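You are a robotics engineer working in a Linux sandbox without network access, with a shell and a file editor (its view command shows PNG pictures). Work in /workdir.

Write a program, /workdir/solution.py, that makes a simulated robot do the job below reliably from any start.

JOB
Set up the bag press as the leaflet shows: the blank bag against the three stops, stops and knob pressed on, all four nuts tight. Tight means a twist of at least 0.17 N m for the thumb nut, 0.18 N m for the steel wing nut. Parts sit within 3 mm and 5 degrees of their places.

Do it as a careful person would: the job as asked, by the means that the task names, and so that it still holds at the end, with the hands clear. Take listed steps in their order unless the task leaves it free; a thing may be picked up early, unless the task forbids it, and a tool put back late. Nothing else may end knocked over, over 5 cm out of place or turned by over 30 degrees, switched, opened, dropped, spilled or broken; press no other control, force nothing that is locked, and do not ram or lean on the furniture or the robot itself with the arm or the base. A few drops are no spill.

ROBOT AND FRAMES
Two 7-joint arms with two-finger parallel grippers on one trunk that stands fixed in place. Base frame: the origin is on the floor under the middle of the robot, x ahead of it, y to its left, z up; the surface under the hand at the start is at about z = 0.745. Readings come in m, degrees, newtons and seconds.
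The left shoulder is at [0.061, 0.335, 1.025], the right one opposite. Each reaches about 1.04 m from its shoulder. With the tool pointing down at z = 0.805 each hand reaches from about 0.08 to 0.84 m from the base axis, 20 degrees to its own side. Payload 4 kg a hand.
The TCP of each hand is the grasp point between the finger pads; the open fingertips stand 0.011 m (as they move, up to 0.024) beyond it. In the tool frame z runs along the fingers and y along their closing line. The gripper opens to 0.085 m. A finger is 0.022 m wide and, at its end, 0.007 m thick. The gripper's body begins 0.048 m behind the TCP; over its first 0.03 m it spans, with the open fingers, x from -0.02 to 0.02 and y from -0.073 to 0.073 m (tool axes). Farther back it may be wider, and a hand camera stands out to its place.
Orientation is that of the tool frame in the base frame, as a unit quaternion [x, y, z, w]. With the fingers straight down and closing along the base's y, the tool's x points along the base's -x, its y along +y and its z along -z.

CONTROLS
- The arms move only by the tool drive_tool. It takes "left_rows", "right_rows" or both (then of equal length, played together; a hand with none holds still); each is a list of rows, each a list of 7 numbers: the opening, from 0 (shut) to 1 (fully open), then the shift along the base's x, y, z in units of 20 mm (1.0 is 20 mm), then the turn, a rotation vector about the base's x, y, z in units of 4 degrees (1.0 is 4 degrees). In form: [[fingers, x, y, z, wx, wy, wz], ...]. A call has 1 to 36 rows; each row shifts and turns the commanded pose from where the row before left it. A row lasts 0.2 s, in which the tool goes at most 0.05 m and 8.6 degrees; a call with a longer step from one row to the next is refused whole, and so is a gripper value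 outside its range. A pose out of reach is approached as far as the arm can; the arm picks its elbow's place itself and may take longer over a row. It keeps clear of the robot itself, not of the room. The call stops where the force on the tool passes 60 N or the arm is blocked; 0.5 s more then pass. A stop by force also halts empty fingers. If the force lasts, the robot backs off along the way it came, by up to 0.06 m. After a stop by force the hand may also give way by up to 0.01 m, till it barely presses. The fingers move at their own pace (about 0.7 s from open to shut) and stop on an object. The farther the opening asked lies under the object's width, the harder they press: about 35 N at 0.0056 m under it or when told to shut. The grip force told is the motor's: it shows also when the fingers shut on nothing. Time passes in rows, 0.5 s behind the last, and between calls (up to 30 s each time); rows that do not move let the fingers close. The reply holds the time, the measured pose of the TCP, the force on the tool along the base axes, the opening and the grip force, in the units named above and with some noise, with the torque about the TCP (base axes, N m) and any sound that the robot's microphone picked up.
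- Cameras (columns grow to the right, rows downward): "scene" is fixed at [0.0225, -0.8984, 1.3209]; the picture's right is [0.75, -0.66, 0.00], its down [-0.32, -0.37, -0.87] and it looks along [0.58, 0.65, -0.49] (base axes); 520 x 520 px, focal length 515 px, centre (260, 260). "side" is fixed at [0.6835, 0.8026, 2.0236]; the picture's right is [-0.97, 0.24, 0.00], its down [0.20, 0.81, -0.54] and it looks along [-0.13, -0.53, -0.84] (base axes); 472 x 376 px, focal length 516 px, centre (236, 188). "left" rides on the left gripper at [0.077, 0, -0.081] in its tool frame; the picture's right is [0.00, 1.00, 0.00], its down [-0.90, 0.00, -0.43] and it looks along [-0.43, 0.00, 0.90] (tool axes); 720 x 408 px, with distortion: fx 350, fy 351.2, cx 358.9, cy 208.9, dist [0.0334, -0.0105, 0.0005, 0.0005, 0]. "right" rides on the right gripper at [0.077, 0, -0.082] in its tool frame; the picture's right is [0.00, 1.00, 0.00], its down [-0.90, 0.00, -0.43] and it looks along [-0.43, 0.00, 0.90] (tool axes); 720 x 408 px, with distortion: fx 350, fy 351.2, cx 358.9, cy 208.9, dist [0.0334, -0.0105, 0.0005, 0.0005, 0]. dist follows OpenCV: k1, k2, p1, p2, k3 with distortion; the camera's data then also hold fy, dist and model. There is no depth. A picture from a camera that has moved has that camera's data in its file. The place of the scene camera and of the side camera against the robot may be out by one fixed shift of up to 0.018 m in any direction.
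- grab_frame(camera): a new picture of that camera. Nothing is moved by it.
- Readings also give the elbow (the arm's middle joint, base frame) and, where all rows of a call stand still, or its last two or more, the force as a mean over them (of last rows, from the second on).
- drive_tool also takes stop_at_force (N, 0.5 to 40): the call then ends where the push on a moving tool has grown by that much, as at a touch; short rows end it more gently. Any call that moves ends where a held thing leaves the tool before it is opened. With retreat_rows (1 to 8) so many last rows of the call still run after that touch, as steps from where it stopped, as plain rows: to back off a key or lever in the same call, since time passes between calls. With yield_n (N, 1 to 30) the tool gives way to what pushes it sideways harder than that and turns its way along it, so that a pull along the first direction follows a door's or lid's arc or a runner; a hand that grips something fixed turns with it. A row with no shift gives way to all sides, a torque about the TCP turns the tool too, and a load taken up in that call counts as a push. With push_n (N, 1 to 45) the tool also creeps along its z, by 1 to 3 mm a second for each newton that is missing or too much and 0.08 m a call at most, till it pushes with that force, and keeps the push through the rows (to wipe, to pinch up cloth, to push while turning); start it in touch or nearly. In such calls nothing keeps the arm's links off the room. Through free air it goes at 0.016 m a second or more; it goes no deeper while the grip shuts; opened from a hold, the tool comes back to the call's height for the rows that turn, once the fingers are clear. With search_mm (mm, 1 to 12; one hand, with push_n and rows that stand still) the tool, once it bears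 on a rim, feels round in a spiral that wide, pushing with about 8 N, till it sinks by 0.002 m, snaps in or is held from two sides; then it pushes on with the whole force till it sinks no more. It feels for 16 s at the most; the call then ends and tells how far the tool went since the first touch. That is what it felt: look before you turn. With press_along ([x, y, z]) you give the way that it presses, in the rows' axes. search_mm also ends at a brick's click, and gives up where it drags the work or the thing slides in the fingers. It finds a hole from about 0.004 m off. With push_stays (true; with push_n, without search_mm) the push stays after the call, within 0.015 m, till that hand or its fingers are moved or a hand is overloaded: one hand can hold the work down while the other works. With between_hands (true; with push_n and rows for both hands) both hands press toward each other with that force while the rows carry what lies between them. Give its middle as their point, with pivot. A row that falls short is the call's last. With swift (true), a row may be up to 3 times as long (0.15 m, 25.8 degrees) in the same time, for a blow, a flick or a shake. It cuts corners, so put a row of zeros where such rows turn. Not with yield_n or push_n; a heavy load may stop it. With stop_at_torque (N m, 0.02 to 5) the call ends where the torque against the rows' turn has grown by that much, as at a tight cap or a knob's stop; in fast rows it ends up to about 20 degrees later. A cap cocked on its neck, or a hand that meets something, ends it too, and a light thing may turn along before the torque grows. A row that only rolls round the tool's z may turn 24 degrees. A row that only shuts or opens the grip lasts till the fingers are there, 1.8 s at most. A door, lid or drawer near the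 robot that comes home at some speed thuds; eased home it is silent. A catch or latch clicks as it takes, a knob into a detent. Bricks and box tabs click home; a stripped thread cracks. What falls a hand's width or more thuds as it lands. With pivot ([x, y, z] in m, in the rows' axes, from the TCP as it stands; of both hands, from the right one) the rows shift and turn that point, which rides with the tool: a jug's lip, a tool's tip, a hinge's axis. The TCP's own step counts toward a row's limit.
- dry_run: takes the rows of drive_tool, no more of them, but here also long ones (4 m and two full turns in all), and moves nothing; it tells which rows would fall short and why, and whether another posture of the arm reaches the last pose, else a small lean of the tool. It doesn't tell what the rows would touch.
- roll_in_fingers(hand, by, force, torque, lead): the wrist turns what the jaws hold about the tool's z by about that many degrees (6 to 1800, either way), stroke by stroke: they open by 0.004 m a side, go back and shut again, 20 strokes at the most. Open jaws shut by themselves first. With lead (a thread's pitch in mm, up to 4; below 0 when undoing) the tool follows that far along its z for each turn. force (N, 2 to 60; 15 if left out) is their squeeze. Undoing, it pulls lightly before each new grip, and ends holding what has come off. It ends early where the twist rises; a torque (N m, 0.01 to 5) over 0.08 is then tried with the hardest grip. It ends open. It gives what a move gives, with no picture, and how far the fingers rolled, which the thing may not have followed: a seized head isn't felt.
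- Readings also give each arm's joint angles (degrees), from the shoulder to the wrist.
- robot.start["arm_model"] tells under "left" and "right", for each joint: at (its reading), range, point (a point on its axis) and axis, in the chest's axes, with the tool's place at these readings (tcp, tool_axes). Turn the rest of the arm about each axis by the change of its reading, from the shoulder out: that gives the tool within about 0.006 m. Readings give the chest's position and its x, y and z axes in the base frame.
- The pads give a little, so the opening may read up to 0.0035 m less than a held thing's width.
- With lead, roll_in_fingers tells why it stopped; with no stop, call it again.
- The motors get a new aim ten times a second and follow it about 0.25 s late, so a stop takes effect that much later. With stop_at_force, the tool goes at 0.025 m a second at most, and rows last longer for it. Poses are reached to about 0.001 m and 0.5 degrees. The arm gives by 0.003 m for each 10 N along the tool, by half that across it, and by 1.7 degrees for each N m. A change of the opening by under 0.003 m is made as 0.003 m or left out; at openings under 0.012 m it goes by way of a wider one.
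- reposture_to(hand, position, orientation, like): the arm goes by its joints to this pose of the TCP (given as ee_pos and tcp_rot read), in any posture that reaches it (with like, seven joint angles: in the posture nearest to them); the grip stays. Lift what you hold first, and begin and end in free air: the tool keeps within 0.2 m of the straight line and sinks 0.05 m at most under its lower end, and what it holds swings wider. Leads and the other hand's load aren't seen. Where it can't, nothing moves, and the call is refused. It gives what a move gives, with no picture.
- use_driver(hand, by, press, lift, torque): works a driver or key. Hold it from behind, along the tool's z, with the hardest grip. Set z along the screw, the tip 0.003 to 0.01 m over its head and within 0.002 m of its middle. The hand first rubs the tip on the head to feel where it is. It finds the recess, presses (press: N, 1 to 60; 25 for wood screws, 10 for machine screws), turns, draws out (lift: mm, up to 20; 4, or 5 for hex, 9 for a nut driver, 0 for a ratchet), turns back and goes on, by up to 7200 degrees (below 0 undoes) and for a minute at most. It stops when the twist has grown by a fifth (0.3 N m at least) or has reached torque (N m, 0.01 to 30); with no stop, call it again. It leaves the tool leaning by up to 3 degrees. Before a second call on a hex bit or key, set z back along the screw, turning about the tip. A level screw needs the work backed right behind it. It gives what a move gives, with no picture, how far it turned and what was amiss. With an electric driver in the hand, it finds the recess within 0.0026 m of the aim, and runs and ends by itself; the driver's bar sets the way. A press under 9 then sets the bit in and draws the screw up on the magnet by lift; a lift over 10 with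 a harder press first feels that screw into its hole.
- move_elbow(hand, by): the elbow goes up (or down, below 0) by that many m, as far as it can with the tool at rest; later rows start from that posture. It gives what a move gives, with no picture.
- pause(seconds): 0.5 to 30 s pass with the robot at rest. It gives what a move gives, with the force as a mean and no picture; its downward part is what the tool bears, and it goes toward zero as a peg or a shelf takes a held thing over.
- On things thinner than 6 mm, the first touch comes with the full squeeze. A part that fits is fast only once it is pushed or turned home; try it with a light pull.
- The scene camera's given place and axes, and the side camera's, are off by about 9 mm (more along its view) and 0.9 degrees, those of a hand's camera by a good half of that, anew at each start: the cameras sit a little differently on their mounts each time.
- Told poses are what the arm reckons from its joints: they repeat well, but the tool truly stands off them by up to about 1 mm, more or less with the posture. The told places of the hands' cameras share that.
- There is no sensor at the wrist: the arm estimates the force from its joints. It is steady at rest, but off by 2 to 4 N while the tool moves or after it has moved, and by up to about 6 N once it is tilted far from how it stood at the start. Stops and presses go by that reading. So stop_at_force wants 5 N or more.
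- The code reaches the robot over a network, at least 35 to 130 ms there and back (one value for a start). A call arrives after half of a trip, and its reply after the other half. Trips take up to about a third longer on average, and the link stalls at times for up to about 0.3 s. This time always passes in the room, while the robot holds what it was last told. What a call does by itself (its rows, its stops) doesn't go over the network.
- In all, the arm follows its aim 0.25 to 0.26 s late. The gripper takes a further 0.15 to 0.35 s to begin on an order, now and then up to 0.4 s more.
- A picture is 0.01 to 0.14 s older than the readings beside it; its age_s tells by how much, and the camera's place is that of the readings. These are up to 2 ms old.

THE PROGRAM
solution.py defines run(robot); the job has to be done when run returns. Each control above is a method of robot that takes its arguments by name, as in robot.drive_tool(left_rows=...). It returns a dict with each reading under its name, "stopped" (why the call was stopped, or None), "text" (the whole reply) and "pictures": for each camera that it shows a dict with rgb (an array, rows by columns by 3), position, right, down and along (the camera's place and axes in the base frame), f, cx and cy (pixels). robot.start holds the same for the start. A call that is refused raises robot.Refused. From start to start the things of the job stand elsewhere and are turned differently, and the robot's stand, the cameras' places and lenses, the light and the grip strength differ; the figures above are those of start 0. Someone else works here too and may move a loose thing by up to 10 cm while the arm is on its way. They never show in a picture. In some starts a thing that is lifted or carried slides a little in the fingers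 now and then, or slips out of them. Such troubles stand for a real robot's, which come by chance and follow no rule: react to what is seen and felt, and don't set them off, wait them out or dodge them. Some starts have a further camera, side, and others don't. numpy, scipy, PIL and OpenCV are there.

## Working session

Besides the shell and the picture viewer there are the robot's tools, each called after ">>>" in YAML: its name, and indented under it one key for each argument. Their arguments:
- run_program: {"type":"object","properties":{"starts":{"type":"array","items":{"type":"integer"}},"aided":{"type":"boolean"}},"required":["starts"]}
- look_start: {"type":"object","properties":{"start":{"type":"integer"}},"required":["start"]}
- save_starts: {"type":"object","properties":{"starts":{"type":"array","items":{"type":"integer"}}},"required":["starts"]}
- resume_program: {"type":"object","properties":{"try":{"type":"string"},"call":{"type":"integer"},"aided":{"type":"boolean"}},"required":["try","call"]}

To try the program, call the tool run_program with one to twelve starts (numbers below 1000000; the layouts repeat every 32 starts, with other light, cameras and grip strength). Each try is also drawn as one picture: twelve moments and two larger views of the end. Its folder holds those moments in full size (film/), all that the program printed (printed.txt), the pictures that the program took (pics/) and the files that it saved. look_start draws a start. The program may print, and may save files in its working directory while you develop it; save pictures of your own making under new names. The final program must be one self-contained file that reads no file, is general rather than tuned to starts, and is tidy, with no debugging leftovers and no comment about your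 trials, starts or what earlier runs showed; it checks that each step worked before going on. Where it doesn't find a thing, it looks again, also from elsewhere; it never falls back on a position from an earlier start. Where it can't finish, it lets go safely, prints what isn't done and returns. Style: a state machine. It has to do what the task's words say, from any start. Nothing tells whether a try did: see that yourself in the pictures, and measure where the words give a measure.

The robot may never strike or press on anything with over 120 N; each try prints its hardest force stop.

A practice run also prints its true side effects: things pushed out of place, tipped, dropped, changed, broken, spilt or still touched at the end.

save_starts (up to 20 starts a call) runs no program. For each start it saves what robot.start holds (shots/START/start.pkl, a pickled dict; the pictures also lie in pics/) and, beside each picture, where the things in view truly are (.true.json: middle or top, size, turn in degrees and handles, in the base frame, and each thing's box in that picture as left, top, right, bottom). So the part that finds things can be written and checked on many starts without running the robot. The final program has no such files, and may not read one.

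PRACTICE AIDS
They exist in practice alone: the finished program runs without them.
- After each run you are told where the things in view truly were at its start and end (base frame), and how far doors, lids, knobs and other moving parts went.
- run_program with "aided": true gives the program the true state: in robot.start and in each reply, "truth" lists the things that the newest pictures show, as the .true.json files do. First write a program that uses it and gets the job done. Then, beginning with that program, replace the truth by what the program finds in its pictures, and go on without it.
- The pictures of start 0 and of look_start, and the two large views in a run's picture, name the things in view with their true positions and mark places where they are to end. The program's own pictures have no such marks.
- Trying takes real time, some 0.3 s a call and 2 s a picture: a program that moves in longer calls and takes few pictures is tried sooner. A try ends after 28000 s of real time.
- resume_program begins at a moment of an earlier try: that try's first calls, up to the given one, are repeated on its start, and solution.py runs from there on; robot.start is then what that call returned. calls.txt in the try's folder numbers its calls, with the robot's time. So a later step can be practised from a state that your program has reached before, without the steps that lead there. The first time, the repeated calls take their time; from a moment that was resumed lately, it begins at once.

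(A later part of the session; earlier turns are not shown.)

```bash
cd /workdir; cat src/b_shapes.py
```

```text
# ---------------------------------------------------------------- the things, measured in mm

def pin(x, y, radius, top, foot=0.0, taper=1.2):
    return lathe([(radius, foot), (radius, top - 2.8), (radius - taper, top)], (x, y), 16)


def trough(length, width, height, inner_length, inner_width, y=0.0):
    a, b, c, d = length / 2, width / 2, inner_length / 2, inner_width / 2
    return [box(-a, a, y - b, y - d, 0, height), box(-a, a, y + d, y + b, 0, height),
            box(-a, -c, y - d, y + d, 0, height), box(c, a, y - d, y + d, 0, height)]


def bores(places, bottom, top, radius):
    return [disc((x, y, z), normal, radius) for x, y in places for z, normal in ((top, Z), (bottom, -Z))]


# The plate's frame lies in the middle of its top: x to the robot's right, y away from the robot.
STOP_PINS = [(-135, 1.3), (-122, -68.2), (122, -68.2)]
REST_PLACES = [(-83, -103.7), (83, -103.7)]
HINGE_STUDS = [(-118, 121.8), (118, 121.8)]
SLOT_Y = -138
PLATE_PINS = ([pin(x, y, 3, 9.2) for x, y in STOP_PINS]
              + [pin(x + dx, y, 2.55, 14.4) for x, y in REST_PLACES for dx in (-8, 8)]
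              + [pin(x, y, 2.8, 40.2, taper=0.8) for x, y in HINGE_STUDS] + [pin(x, y + 17, 3, 27.8) for x, y in HINGE_STUDS])
PLATE_BODY = [box(-146, 146, -150.4, 150.4, -18, 0)] + trough(126, 22, 18, 114, 8.6, SLOT_Y)
PLATE_SHAPE = Shape(PLATE_BODY, step=3)
PINS_SHAPE = Shape(PLATE_PINS, step=2)

WING = [(6, 3.9), (14.5, 8.6), (19.7, 18), (17, 23), (10, 21), (5.7, 12)]
BAR_STUDS = [(-55, 8), (55, 8)]
BAR_PINS = [pin(x, y, 2.8, 44, 22, 0.8) for x, y in BAR_STUDS]
SCREEN_PINS = [pin(0, -85, 3, 29, 20)]

STOP_SHAPE = Shape([lathe([(9, 0), (9, 18)])], [disc((0, 0, 0), -Z, 3)], fillet=1.45)
REST_SHAPE = Shape([box(-16, 16, -8, 8, 0, 22), box(-16, 16, 8, 25, 0, 3)], bores([(-8, 0), (8, 0)], 0, 22, 2.9), fillet=0.2)
BLOCK_SHAPE = Shape([box(-11.9, 11.9, -11.8, 25.3, 0, 21), box(-11.9, 11.9, -21.2, -11.8, 0, 9.3),
                     box(-11.9, 11.9, -30.5, -21.2, 0, 21)], bores([(0, 0), (0, 17.3)], 0, 21, 3.4), fillet=0.3)
KEEPER_SHAPE = Shape([box(-11.8, 11.8, -30.6, 25.1, 0, 9)], bores([(0, 0), (0, 17.3)], 0, 9, 3.5), fillet=0.4)
THUMB_NUT_SHAPE = Shape([lathe([(11.8, 5.2), (11.8, 16)]), lathe([(6, 0), (6, 5.2)])], bores([(0, 0)], 0, 16, 3.1))
JAW_SHAPE = Shape([box(-12, 12, -26, 14, 0, 8.3), box(-12, 12, 8.6, 14, -8.3, 0)], bores([(0, 0)], 0, 8.3, 3.3))
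WING_NUT_SHAPE = Shape([lathe([(7.5, 0), (7.5, 12)]), slab(WING, -1.7, 1.7), slab([(-x, z) for x, z in WING], -1.7, 1.7)],
                       bores([(0, 0)], 0, 12, 3))
KNOB_SHAPE = Shape([lathe([(10, 12), (12, 14), (12, 23.7), (11.3, 25.3), (9.7, 26)]), lathe([(7, 0), (7, 12)])],
                   [disc((0, 0, 0), -Z, 3)])
BAR_SHAPE = Shape([box(-105, 105, 0, 16, 0, 22), box(-105, 105, -20, 0, 0, 3), box(-105, -101, -20, 0, 3, 12),
                   box(101, 105, -20, 0, 3, 12), lathe([(3, -129), (3, 129)], (8.3, 13.8), 16, (1, 2, 0))] + BAR_PINS, step=2.5)
SCREEN_SHAPE = Shape(trough(200, 190, 20, 160, 150) + [box(-80, 80, -75, 75, 0, 0.5)] + SCREEN_PINS, step=3)
SQUEEGEE_SHAPE = Shape([box(-55, 55, -8.6, 8.6, 26, 65.6), box(-56, 56, -3, 3, 0, 26)], step=2.5)
BAG_SHAPE = Shape([box(-145, 110, -57.5, 57.5, 0, 1), box(123, 145, -57.5, 57.5, 0, 1),
                   box(110, 123, -57.5, -27, 0, 1), box(110, 123, 27, 57.5, 0, 1)], step=3)
HOLDER_SHAPE = Shape(trough(128, 22, 17, 116, 8.4), step=2.5)
BAG_STAND_SHAPE = Shape([box(-70, 70, -10.6, 10.6, 0, 21)], step=2.5)
MAT_SHAPE = Shape([box(-468.5, 468.5, -282.5, 282.5, -9, 0)], step=8)
LEAFLET_SHAPE = Shape([np.array([(x, y + dy, z) for x in (-210, 210) for y, z in ((0, 3), (148, 259)) for dy in (0, 1)])], step=6)
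EASEL_SHAPE = Shape([np.array([(x, y, z) for x in (-210, 210) for y, z in ((-2, 0), (148, 260), (200, 260), (200, 0))])], step=6)

# The hand, in the tool's frame.
DOWN = np.diag([1.0, -1.0, -1.0])
FULL_OPENING = 0.085
CAMERA_PLACE = np.array([0.077, 0, -0.081])
SHOULDER = np.array([0.061, 0.335, 1.025])
UPPER_ARM, FOREARM, WRIST_BEHIND = 0.42, 0.3143, 0.3095
PALM = [(-19, 19, -42, 42, -100, -47), (-38, 38, -38, 38, -330, -98), (35, 101, -15, 15, -122, -80),
        (-55, -30, -15, 15, -122, -80), (35, 83, -50, 50, -165, -139), (-55, 55, -55, 55, -365, -255)]


def fingertip(opening):
    """How far the fingertips stand beyond the TCP."""
    return (np.sqrt(57.2 ** 2 - (opening / MM / 2 - 6.5) ** 2) - 33.0) * MM


def hand_boxes(opening, least=None):
    """Boxes (x0, x1, y0, y1, z0, z1) round the hand as it shuts from this opening to the least: fingers first."""
    least = opening if least is None else least
    f, g, tip = least / MM / 2, opening / MM / 2, fingertip(least) / MM
    half = [(-7.5, 7.5, f, g + 6.5, tip - 38, tip), (-11, 11, f, g + 6.5, tip - 38, tip - 2),
            (-10, 10, g + 6.5, g + 13.5, tip - 38, tip - 6.5), (-19, 19, f - 2, g + 34, -100, tip - 36),
            (-14, 14, 0, max(68, g + 34), -100, tip - 62)]
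    mirrored = [[b, (b[0], b[1], -b[3], -b[2], b[4], b[5])] for b in half]
    return np.array([b for pair in mirrored for b in pair] + PALM) * MM


def box_corners(boxes):
    return boxes[:, list(itertools.product((0, 1), (2, 3), (4, 5)))].reshape(-1, 3)


def box_gaps(points, boxes):
    """How far each point lies outside the nearest box."""
    points = points[..., None, :]
    outside = np.maximum(np.maximum(boxes[:, 0::2] - points, points - boxes[:, 1::2]), 0)
    return np.sqrt((outside * outside).sum(-1).min(-1))


@functools.cache
def pad_shape(opening_mm):
    """Both finger pads: a carrier with a layer of rubber on it."""
    g, tip = opening_mm / 2, fingertip(opening_mm * MM) / MM
    edge = [(6.35 + 4.65 * np.cos(a), tip - 4.65 + 4.65 * np.sin(a)) for a in np.linspace(0, np.pi / 2, 5)] + [(11, tip - 37.1)]
    edge += [(-x, z) for x, z in edge]
    return Shape([slab(edge, side * (g + inner), side * (g + outer))
                  for side in (1, -1) for inner, outer in ((0.1, 1.45), (1.65, 6.65))])


@functools.cache
def finger_shape(opening_mm):
    """All of the fingers that the hand's own camera can see."""
    boxes = hand_boxes(opening_mm * MM)[4:8] / MM
    return Shape([p / MM for p in pad_shape(opening_mm).pieces] + [box(*b) for b in boxes], step=20)
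```

```bash
cd /workdir; sed -n 1,402p src/a_geom.py
```

```text
"""Sets up the bag press as its leaflet shows.

The program is a state machine.  Every state does one thing, checks the outcome
in the hand cameras' pictures or by touch, and names the state that follows.
Lengths are in metres and angles in degrees, unless a name says otherwise.
"""
import copy
import dataclasses
import functools
import itertools

import cv2
import numpy as np
from scipy import fft, sparse
from scipy.sparse.csgraph import connected_components
from scipy.sparse.linalg import spsolve
from scipy.spatial import ConvexHull
from scipy.spatial.distance import cdist
from scipy.spatial.transform import Rotation

MM = 1e-3
X, Y, Z = np.eye(3)
MAT_THICKNESS, PLATE_THICKNESS = 9 * MM, 18 * MM
BENCH_LEVEL = 0.745
MAT_LEVEL = BENCH_LEVEL + MAT_THICKNESS
PLATE_LEVEL = MAT_LEVEL + PLATE_THICKNESS


# ---------------------------------------------------------------- poses

def unit(v):
    return v / np.maximum(np.linalg.norm(v, axis=-1, keepdims=True), 1e-12)


def turn(axis, degrees):
    return Rotation.from_rotvec(np.radians(degrees) * np.asarray(axis, float)).as_matrix()


def rotation_vector(matrix):
    return Rotation.from_matrix(matrix).as_rotvec(degrees=True)


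def wrap(degrees, period=360.0):
    return (degrees + period / 2) % period - period / 2


def heading(v):
    return float(np.degrees(np.arctan2(v[1], v[0])))


def angle_between(a, b):
    return float(np.degrees(np.arccos(np.clip(unit(a) @ unit(b), -1, 1))))


def ramp(value, low, high):
    return np.clip((value - low) / (high - low), 0, 1)


class Pose:
    """A rigid motion; `a @ b` chains two of them and `a(points)` maps points."""

    def __init__(self, p=(0, 0, 0), R=np.eye(3)):
        self.p, self.R = np.array(p, float), np.array(R, float)

    def __matmul__(self, other):
        return Pose(self(other.p), self.R @ other.R)

    def __call__(self, points):
        return np.asarray(points, float) @ self.R.T + self.p

    @property
    def inv(self):
        return Pose(-self.p @ self.R, self.R.T)

    @property
    def yaw(self):
        return heading(self.R[:, 0])

    @property
    def tilt(self):
        return angle_between(self.R[:, 2], Z)

    def shifted(self, by):
        return Pose(self.p + by, self.R)

    def raised(self, by):
        return self.shifted(by * Z)

    def turned(self, R, about):
        return Pose(about + R @ (self.p - about), R @ self.R)


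def placed(x=0.0, y=0.0, z=0.0, yaw=0.0):
    return Pose((x, y, z), turn(Z, yaw))


# ---------------------------------------------------------------- shapes

def box(x0, x1, y0, y1, z0, z1):
    return np.array(list(itertools.product((x0, x1), (y0, y1), (z0, z1))), float)


def lathe(profile, at=(0, 0), sides=24, axes=(0, 1, 2)):
    """Corners of a turned body; the profile lists (radius, height)."""
    a = (np.arange(sides) + 0.5) * 2 * np.pi / sides
    points = np.zeros((len(profile) * sides, 3))
    points[:, axes] = np.vstack([np.c_[at[0] + r * np.cos(a), at[1] + r * np.sin(a), np.full(sides, h)]
                                 for r, h in profile])
    return points


def slab(outline, y0, y1):
    """Corners of a plate whose outline is drawn in x and z."""
    return np.array([(x, y, z) for x, z in outline for y in (y0, y1)], float)


def disc(centre, normal, radius):
    return np.array(centre, float) * MM, np.array(normal, float), radius * MM


class Shape:
    """A union of convex pieces (corners in mm) whose edges are rounded by the fillet, with round marks on its faces."""

    def __init__(self, pieces, marks=(), step=1.5, fillet=0.0):
        self.pieces = [np.asarray(p) * MM for p in pieces]
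        self.marks, self.fillet = marks, fillet * MM
        self.corners = np.vstack(self.pieces)
        self.centre = (self.corners.min(0) + self.corners.max(0)) / 2
        self.radius = np.linalg.norm(self.corners - self.centre, axis=1).max()
        self.boxes = np.array([np.c_[p.min(0), p.max(0)].ravel() for p in self.pieces])
        hulls = [ConvexHull(p) for p in self.pieces]
        self.planes = [np.unique(h.equations.round(7), axis=0) for h in hulls]
        rows = [row for h in hulls for row in self._creases(h, step * MM)]
        rows = np.array(rows)
        rows = rows[self._is_crease(rows[:, :3], rows[:, 3:6], rows[:, 6:9])]
        rings = [row for mark in marks for row in self._ring(*mark)]
        self.is_mark = np.arange(len(rows) + len(rings)) >= len(rows)
        rows = np.vstack([rows] + rings)
        self.points, self.tangents, self.n1, self.n2 = (rows[:, i:i + 3] for i in (0, 3, 6, 9))
        self.weights = rows[:, 12] / (step * MM)
        self.smooth = ((self.n1 * self.n2).sum(1) > np.cos(np.radians(35))) & ~self.is_mark

    @staticmethod
    def _creases(hull, step):
        for i, (face, neighbours) in enumerate(zip(hull.simplices, hull.neighbors)):
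            for k, j in enumerate(neighbours):
                n1, n2 = hull.equations[i, :3], hull.equations[j, :3]
                if j > i and n1 @ n2 < 0.9999:
                    a, b = hull.points[np.delete(face, k)]
                    length = np.linalg.norm(b - a)
                    count = max(1, round(length / step))
                    for s in (np.arange(count) + 0.5) / count:
                        yield np.r_[a + s * (b - a), (b - a) / length, n1, n2, length / count]

    def _is_crease(self, points, tangents, normals):
        """Drops edges that are buried, or are mere seams between two pieces."""
        across = np.cross(tangents, normals)
        filled = np.zeros(len(points))
        for a in np.radians(np.arange(7.5, 360, 15)):
            filled += self.contains(points + 0.1 * MM * (np.cos(a) * normals + np.sin(a) * across))
        owners = sum((points @ p[:, :3].T + p[:, 3]).max(1) < 0.02 * MM for p in self.planes)
        return (owners == 1) | ((filled != 12) & (filled != 24))

    @staticmethod
    def _ring(centre, normal, radius):
        u = unit(np.cross(normal, (0.6, 0.7, 0.4)))
        v = np.cross(normal, u)
        for a in np.arange(16) * np.pi / 8:
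            out = np.cos(a) * u + np.sin(a) * v
            yield np.r_[centre + radius * out, np.cross(normal, out), normal, normal, 1.5 * MM]

    def gaps(self, points):
        """About how far the points lie outside; below zero inside."""
        return np.min([(points @ p[:, :3].T + p[:, 3]).max(1) for p in self.planes], 0)

    def contains(self, points, margin=0.0):
        return self.gaps(points) < margin

    def hides(self, points, eye, margin=-0.05 * MM):
        """Which of the points this shape hides from the eye (both in its own frame)."""
        hidden = np.zeros(len(points), bool)
        for p in self.planes:
            here = points @ p[:, :3].T + p[:, 3] - margin
            rate = p[:, :3] @ eye + p[:, 3] - margin - here
            t = -here / np.where(np.abs(rate) < 1e-12, 1e-12, rate)
            enter = np.where(rate < 0, t, 0).max(1)
            leave = np.where(rate >= 0, t, 1).min(1)
            hidden |= np.maximum(enter, 0) < np.minimum(leave, 1)
        return hidden

    def visible(self, eye):
        """The edge points that show as edges from the eye: their indices, and where on the fillet they show."""
        sight = unit(eye - self.points)
        a, b = (sight * self.n1).sum(1), (sight * self.n2).sum(1)
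        shown = np.flatnonzero(np.where(self.smooth, a * b < 0, np.maximum(a, b) > np.where(self.is_mark, 0.3, 0.02)))
        shown = shown[~self.hides(self.points[shown], eye)]
        n1, n2, a, b = self.n1[shown], self.n2[shown], a[shown, None], b[shown, None]
        outward = unit(np.where(a * b < 0, np.abs(b) * n1 + np.abs(a) * n2, n1 + n2))
        return shown, self.points[shown] + self.fillet * (outward - (n1 + n2) / (1 + (n1 * n2).sum(1, keepdims=True)))


# ---------------------------------------------------------------- pictures

class View:
    """A picture with its camera; `mount` corrects the camera's told place and `grey` its colour cast."""

    def __init__(self, picture, mount=Pose(), grey=np.ones(3)):
        axes = np.array([picture["right"], picture["down"], picture["along"]], float).T
        self.told = Pose(picture["position"], Rotation.from_matrix(axes).as_matrix())
        self.pose = self.told @ mount
        self.rgb = np.ascontiguousarray(picture["rgb"])
        self.focal = np.array([picture["f"], picture.get("fy", picture["f"])])
        self.middle = np.array([picture["cx"], picture["cy"]])
        self.dist = np.array(picture.get("dist", np.zeros(5)), float)
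        self.size = np.array(self.rgb.shape[1::-1])
        self.smooth = cv2.GaussianBlur(self.rgb.astype(np.float32), (0, 0), 0.7)
        self.grey = grey
        self.blockers, self.surfaces, self.tones = [], [], {}

    def project(self, points):
        local = (np.asarray(points, float) - self.pose.p) @ self.pose.R
        depth = np.maximum(local[..., 2], 1e-3)
        x, y = np.clip(local[..., 0] / depth, -2, 2), np.clip(local[..., 1] / depth, -2, 2)
        k1, k2, p1, p2, _ = self.dist
        r2 = np.minimum(x * x + y * y, 3)
        gain = 1 + k1 * r2 + k2 * r2 * r2
        return np.stack([x * gain + 2 * p1 * x * y + p2 * (r2 + 2 * x * x),
                         y * gain + 2 * p2 * x * y + p1 * (r2 + 2 * y * y)], -1) * self.focal + self.middle

    def normalised(self, pixels):
        K = np.array([[self.focal[0], 0, self.middle[0]], [0, self.focal[1], self.middle[1]], [0, 0, 1]])
        return cv2.undistortPoints(np.array(pixels, float).reshape(-1, 1, 2), K, self.dist).reshape(-1, 2)

    def on_level(self, pixels, z):
        n = self.normalised(pixels)
        rays = np.c_[n, np.ones(len(n))] @ self.pose.R.T
        return self.pose.p + rays * ((z - self.pose.p[2]) / np.minimum(rays[:, 2], -1e-3))[:, None]

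    def within(self, pixels, border=3):
        return ((pixels > border) & (pixels < self.size - 1 - border)).all(-1)

    def among(self, things):
        """The same view, knowing that these things may stand in the way."""
        view = copy.copy(self)
        view.blockers = self.blockers + [(thing.shape, thing.pose, -0.3 * MM) for thing in things]
        view.__dict__.pop("open_area", None)
        return view

    def hidden(self, points):
        hidden = np.zeros(len(points), bool)
        sight = unit(points - self.pose.p)
        for shape, pose, margin in self.blockers:
            offset = pose(shape.centre) - self.pose.p
            near = np.flatnonzero(offset @ offset - (sight @ offset) ** 2 < (shape.radius + MM) ** 2)
            if len(near):
                back = pose.inv
                hidden[near] |= shape.hides(back(points[near]), back(self.pose.p), margin)
        return hidden

    def sees(self, points, border=3):
        """Which points lie in the picture and behind none of the known things in the way."""
        return self.within(self.project(points), border) & ~self.hidden(points)

    def coarse_points(self, z):
        """Where the rays through every fourth pixel meet this level."""
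        grid = np.stack(np.meshgrid(*(np.arange(1.5, n, 4) for n in self.size)), -1)
        return self.on_level(grid.reshape(-1, 2), z), grid.shape[:2]

    def open_area(self):
        """The pixels in which no known thing covers the bench."""
        points, shape = self.coarse_points(BENCH_LEVEL + 0.01)
        covered = cv2.dilate(self.hidden(points).reshape(shape).astype(np.uint8), np.ones((3, 3), np.uint8))
        return 1 - cv2.resize(covered, tuple(self.size), interpolation=cv2.INTER_NEAREST)

    def sample(self, pixels, image=None):
        pixels = pixels.astype(np.float32)
        return cv2.remap(self.smooth if image is None else image, pixels[..., 0], pixels[..., 1],
                         cv2.INTER_LINEAR, borderMode=cv2.BORDER_REPLICATE)

    def surroundings(self):
        """The colour of the bare surface round each pixel: a median over the surface that the pixel shows."""
        small = cv2.resize(self.rgb, tuple(self.size // 4), interpolation=cv2.INTER_AREA)
        surface = np.zeros(small.shape[:2], int)
        for number, thing in enumerate(self.surfaces, 1):
            points = thing.pose.inv(self.coarse_points(thing.pose.p[2] - 0.1 * MM)[0])
            surface[thing.shape.contains(points).reshape(surface.shape)] = number
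        neutral = (np.indices(surface.shape).sum(0) % 2 * 255).astype(np.uint8)[..., None]
        around = small.copy()
        for number in np.unique(surface):
            counted = (surface == number) & (self.open_area[::4, ::4] > 0)
            around[surface == number] = cv2.medianBlur(np.where(counted[..., None], small, neutral), 31)[surface == number]
        return cv2.resize(around, tuple(self.size), interpolation=cv2.INTER_NEAREST)

    def likeness(self, tone):
        """How much each pixel looks like this colour, from 0 to 1."""
        if not self.tones:
            r, g, b = (self.smooth / self.grey + 6).astype(np.float32).transpose(2, 0, 1)
            top, low = np.maximum(np.maximum(r, g), b), np.minimum(np.minimum(r, g), b)
            around = (self.surroundings() / self.grey + 6).astype(np.float32)
            lift = top / around.max(2)
            plain = ramp(low / top, 0.74, 0.86)
            paler = ramp(low / top - around.min(2) / around.max(2), 0.08, 0.18)
            white = plain * np.maximum(ramp(lift, 1.06, 1.22), paler * ramp(lift, 0.7, 0.9))
            shade = (r + g + b) / around.sum(2)
            black = ramp(low / top, 0.62, 0.76) * np.maximum(ramp(shade, 0.82, 0.66), paler * ramp(shade, 1.05, 0.9))
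            self.tones.update(
                yellow=ramp((np.minimum(r, g) - b) / top, 0.3, 0.42),
                orange=ramp((r - b) / r, 0.58, 0.7) * ramp((r - g) / r, 0.2, 0.3) * ramp((g - b) / r, 0.1, 0.2),
                red=ramp((r - g) / r, 0.27, 0.38) * ramp((g - b) / r, 0.2, 0.1),
                green=ramp((g - r) / g, 0.08, 0.18),
                blue=ramp((b - r) / b, 0.16, 0.3) * ramp((b - g) / b, 0.02, 0.1),
                wood=ramp((r - b) / r, 0.12, 0.24) * ramp((r - g) / r, 0.02, 0.08),
                steel=np.maximum(np.maximum(white, plain * paler), 0.6 * black), black=black, white=white, plain=plain)
        return self.tones[tone]

    def silhouette(self, shape, pose, origin, size):
        mask = np.zeros((size, size), np.float32)
        for piece in shape.pieces:
            pixels = np.round((self.project(pose(piece)) - origin) * 8).astype(np.int32)
            cv2.fillConvexPoly(mask, cv2.convexHull(pixels), 1, cv2.LINE_8, 3)
        return mask


# ---------------------------------------------------------------- fitting shapes to edges

EDGE_CONTRAST = 0.06


def shown_edges(view, shape, pose):
    """The shape's visible edge points: indices, places, pixels and normals in the picture."""
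    index, points = shape.visible(pose.inv(view.pose.p))
    seen = view.sees(pose(points))
    index, points = index[seen], pose(points[seen])
    pixels = view.project(points)
    along = unit(view.project(points + 0.1 * MM * shape.tangents[index] @ pose.R.T) - pixels)
    return index, points, pixels, along[:, ::-1] * (1, -1)


def edge_offsets(view, pixels, normals, reach):
    """Looks across each expected edge: how far off the real one lies, and its contrast."""
    steps = np.arange(-reach - 1.5, reach + 1.6, 0.5)
    line = pixels[:, None] + steps[:, None] * normals[:, None]
    along = (normals[:, ::-1] * (1, -1))[:, None]
    profile = sum(view.sample(line + k * along) for k in (-1, 0, 1)) / 3
    slope = np.linalg.norm(profile[:, 2:] - profile[:, :-2], axis=2) / np.sqrt(3)
    slope /= profile.mean((1, 2))[:, None] + 20
    steps = steps[2:-2]
    before, mid, after = slope[:, :-2], slope[:, 1:-1], slope[:, 2:]
    merit = mid / (mid + EDGE_CONTRAST) * np.exp(-0.5 * (steps / reach) ** 2) * ((mid >= before) & (mid > after))
    row, best = np.arange(len(mid)), merit.argmax(1)
    before, mid, after = before[row, best], mid[row, best], after[row, best]
    fine = 0.25 * (after - before) / np.maximum(2 * mid - before - after, 1e-6)
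    return steps[best] + np.clip(fine, -0.25, 0.25), mid * (merit[row, best] > 0)


def edge_support(views, shape, pose):
    """How much of the shape's edges the pictures bear out, and how much of them they should show."""
    good = total = 0.0
    for view in views:
        index, _, pixels, normals = shown_edges(view, shape, pose)
        if len(index):
            offset, contrast = edge_offsets(view, pixels, normals, 2)
            merit = contrast ** 2 / (contrast ** 2 + (0.5 * EDGE_CONTRAST) ** 2) * np.exp(-0.5 * (offset / 0.8) ** 2)
            good += merit @ shape.weights[index]
            total += shape.weights[index].sum()
    return good, total


def edge_score(views, shape, pose):
    good, total = edge_support(views, shape, pose)
    return good / (total + 3)


def fit(views, shape, pose, slack, reaches=(6, 4, 3, 2, 2), axes=np.eye(3), anchor=None):
    """Moves the shape onto the edges in the pictures.

    `slack` tells how far it may stray from the anchor: mm along the three axes, degrees about them.
    """
    anchor = anchor or pose
    stiffness = 1 / (np.array(slack, float) * np.r_[[MM] * 3, [np.pi / 180] * 3]) ** 2
    for reach in reaches:
        centre = pose(shape.centre)
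        rates, offsets, weights = [], [], []
        for view in views:
            index, points, pixels, normals = shown_edges(view, shape, pose)
            if len(index):
                offset, contrast = edge_offsets(view, pixels, normals, reach)
                rate = np.stack([((view.project(points + 1e-5 * a) - pixels) * normals).sum(1) for a in np.eye(3)], 1) / 1e-5
                rates.append(np.c_[rate @ axes, np.cross(points - centre, rate) @ axes])
                offsets.append(offset)
                weights.append(shape.weights[index] * contrast ** 2 / (contrast ** 2 + EDGE_CONTRAST ** 2))
        if not rates:
            break
        J, offset, weight = np.vstack(rates), np.concatenate(offsets), np.concatenate(weights)
        strayed = np.r_[(centre - anchor(shape.centre)) @ axes, np.radians(rotation_vector(pose.R @ anchor.R.T)) @ axes]
        step = np.zeros(6)
        for scale in reach * np.array([0.7, 0.4, 0.25, 0.25]):
            w = weight / (1 + ((offset - J @ step) / scale) ** 2) ** 2
            step = np.linalg.solve(J.T @ (J * w[:, None]) + np.diag(stiffness), J.T @ (w * offset) - stiffness * strayed)
        pose = pose.turned(Rotation.from_rotvec(axes @ step[3:]).as_matrix(), centre).shifted(axes @ step[:3])
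    return pose
```

```bash
cd /workdir; cat tmp/ed.py; cat conf.sh tr.sh lg.py build.py; cat rv.py
```

```text
def sub(f,a,b,n=1):
    f='/workdir/src/'+f; s=open(f).read(); assert s.count(a)==n,(f,a,s.count(a)); open(f,'w').write(s.replace(a,b))
def between(f,a,b,new):
    f='/workdir/src/'+f; s=open(f).read(); assert s.count(a)==1,(f,a,s.count(a)); i=s.index(a); j=s.index(b,i+1) if b else len(s); open(f,'w').write(s[:i]+new+s[j:])
#!/bin/bash
# conf.sh RUN CALL 'extra json' [hook]
printf '{"resume":["/workdir/runs/%s/ck_%04d.pkl"],%s}' $1 $2 "$3" > /workdir/tmp/conf.json; cd /workdir; ls runs/$1/ck_$(printf %04d $2).pkl; python3 build.py dev $4
#!/bin/bash
# tr.sh RUNNO : troubles and last state of each start
for d in /workdir/runs/$1_*; do echo "== $(basename $d) $(tail -1 $d/printed.txt | cut -c1-100)"; awk '/^[a-z_]+ /{s=$0} /TROUBLE|Traceback|Error|REFUSED|STOPPED|OUT OF|HEARD.*(crack|thud)/{print "  " s " ->" substr($0,3,170)} END{print "  last: " s}' $d/log.txt; done
import re,sys,glob
# lg.py RUNGLOB [from-regex [nlines]]
f=glob.glob(f'/workdir/runs/{sys.argv[1]}*/log.txt')[0]; L=open(f).read().split('\n')
if len(sys.argv)>2:
    i=next(i for i,l in enumerate(L) if re.search(sys.argv[2],l)); L=L[i:i+int(sys.argv[3]) if len(sys.argv)>3 else None]
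def short(m):
    v=float(m[0]); return m[0]
for l in L:
    if 'move_elbow' in l or l.startswith(('choose','fasten')): continue
    l=re.sub(r'-0(?=[ \])])','0',l)
    if not re.match(r'\s+(transfer|inspect|hunch|plate \[0)',l): l=re.sub(r'(\d\.\d\d)\d+',r'\1',l)
    print(l.strip()[:200] if l.startswith(' ') else '>'+l)
"""build.py            -> lib.py and final solution.py (no #DEV lines)
   build.py dev [extra.py] -> solution.py with logging and checkpoints"""
import glob,sys
s=''.join(open(f).read() for f in sorted(glob.glob('/workdir/src/*.py')))
clean=''.join(l for l in s.splitlines(True) if not l.rstrip().endswith('#DEV'))
open('/workdir/lib.py','w').write(clean)
if len(sys.argv)>1:
    s+='\n\n'+open('/workdir/exp/devwrap.py').read()
    for f in sys.argv[2:]: s+='\n\n'+open(f).read()
    open('/workdir/solution.py','w').write(s)
else: open('/workdir/solution.py','w').write(clean)
"""reload a dev run: job at a checkpoint, views at calls"""
import sys,os,glob,json,pickle,re
import lib; from lib import *
from dev import montage
_KINDS={k.name:k for k in list(vars(lib).values()) if isinstance(k,Kind)}
_CLS={c.__name__:c for c in (Pose,Thing,World,Arm,Step,Transfer)}
def _unpack(o,memo):
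    if isinstance(o,tuple) and o and isinstance(o[0],str) and o[0]=='@kind': return _KINDS[o[1]]
    if isinstance(o,dict) and '@cls' in o:
        if id(o) not in memo:
            x=memo[id(o)]=object.__new__(_CLS[o['@cls']]); vars(x).update({k:_unpack(v,memo) for k,v in o.items() if k!='@cls'})
            if isinstance(x,Thing): x.shape=x.kind.shape
        return memo[id(o)]
    if isinstance(o,(list,tuple)): return type(o)(_unpack(v,memo) for v in o)
    return o
def R(run): return run if '/' in run else '/workdir/runs/'+run
def job(run,call):
    name,d=pickle.load(open(f'{R(run)}/ck_{call:04d}.pkl','rb')); memo={}
    j=object.__new__(Job); vars(j).update({k:_unpack(v,memo) for k,v in d.items()}); j.name=name; return j
def cks(run): return [int(f[-8:-4]) for f in sorted(glob.glob(R(run)+'/ck_*.pkl'))]
import functools
@functools.cache
def _map(run):
    calls=[int(l.split()[0]) for l in open(R(run)+'/calls.txt') if 'grab_frame' in l]
    fs=sorted(glob.glob(R(run)+'/pics/*.png'),key=lambda f:int(os.path.basename(f).split('_')[0]))
    fs=[f for f in fs if not os.path.basename(f).startswith('000_')]
    return dict(zip(calls[len(calls)-len(fs):],fs))
def pics(run,lo=0,hi=10**6):
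    return [(n,f[:-4].split('_')[-1]) for n,f in _map(run).items() if lo<n<=hi and f[:-4].split('_')[-1] in('left','right')]
def picture(run,n,cam):
    f=_map(run)[n][:-4]; p=json.load(open(f+'.json')); p['rgb']=cv2.imread(f+'.png')[:,:,::-1].copy(); return p
def view(j,run,n,cam,opening=None):
    a=[a for a in j.arms if a.side==cam][0]; return a.view(picture(run,n,cam),opening)
def states(run):
    out=[]
    for l in open(R(run)+'/log.txt'):
        m=re.match(r'(\w+) (.*?) ?#(\d+) t(\d+) v(\d+)',l)
        if m: out.append((m[1],m[2],int(m[3])))
    return out
def draw(view,pairs,s=400,pad=12,gain=1.0,dots=True):
    uv=view.project(pairs[0][1](pairs[0][0].corners)); lo=np.maximum(uv.min(0)-pad,0).astype(int); hi=np.minimum(uv.max(0)+pad,view.size).astype(int)
    if (hi<=lo+2).any(): return np.zeros((10,10,3),np.uint8)
    if s>20: s=s/max(hi-lo)
    im=cv2.resize(cv2.convertScaleAbs(view.rgb[lo[1]:hi[1],lo[0]:hi[0],::-1],alpha=gain),None,fx=s,fy=s,interpolation=cv2.INTER_CUBIC)
    for (sh,po),c in zip(pairs*dots,[(255,0,255),(0,255,255),(0,0,255)]*9):
        for p in shown_edges(view,sh,po)[2]: cv2.circle(im,tuple(np.round(((p-lo+0.5)*s-0.5)*8).astype(int)),8,c,-1,cv2.LINE_AA,3)
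    return im
def save(ims,cols,scale=1): montage(ims,cols,'/workdir/tmp/a.png',scale)
np.set_printoptions(precision=2,suppress=True,linewidth=200)
def tune(build,th,insts,passes=3,fixed=(),rng=(1.2,0.6,0.3)):
    """insts: (views,pose,slack,axes)"""
    th=dict(th)
    for it in range(passes):
        sh=build(**th)
        insts=[(V,fit(V,sh,p,sl,(6,4,3,2,2) if it==0 else (3,2,2),ax),sl,ax) for V,p,sl,ax in insts]
        for k in th:
            if k in fixed: continue
            ds=np.linspace(-1,1,7)*rng[min(it,len(rng)-1)]; sc=[]
            for d in ds:
                s=build(**{**th,k:th[k]+d}); sc.append(sum(edge_score(V,s,p) for V,p,_,_ in insts))
            th[k]=round(th[k]+ds[np.argmax(sc)],2)
        print({k:float(v) for k,v in th.items()},round(max(sc)/len(insts),3))
    return build(**th),insts
def instances(runs,kindname,which=('carry','inspect','check')):
    out=[]
    for run in runs:
        S=states(run); C=cks(run)
        for i,(st,kind,n) in enumerate(S[:-1]):
            if kind!=kindname or st not in which or n>3000: continue
            if st=='carry':
                j=job(run,n); v=view(j,run,*pics(run,n)[0]); out.append(([v],v.hand@j.thing.in_hand,(1.5,.3,1.5,.3,1,.3),v.hand.R))
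            elif st=='check':
                j=job(run,n); V=[view(j,run,*p,0.085) for p in pics(run,n,S[i+1][2])]
                if V: out.append((j.world.dress(V,j.thing),j.thing.pose,(3,3,2,.5,.5,3),np.eye(3)))
            elif S[i+1][0]=='plan':
                c=[x for x in S[i:i+4] if x[0]=='carry']
                if c:
                    j=job(run,c[0][2]); V=[view(j,run,*p,0.085) for p in pics(run,n,S[i+1][2])]
                    out.append((j.world.dress(V,j.thing),j.thing.pose,(3,3,2,.5,.5,3),np.eye(3)))
    return out
```

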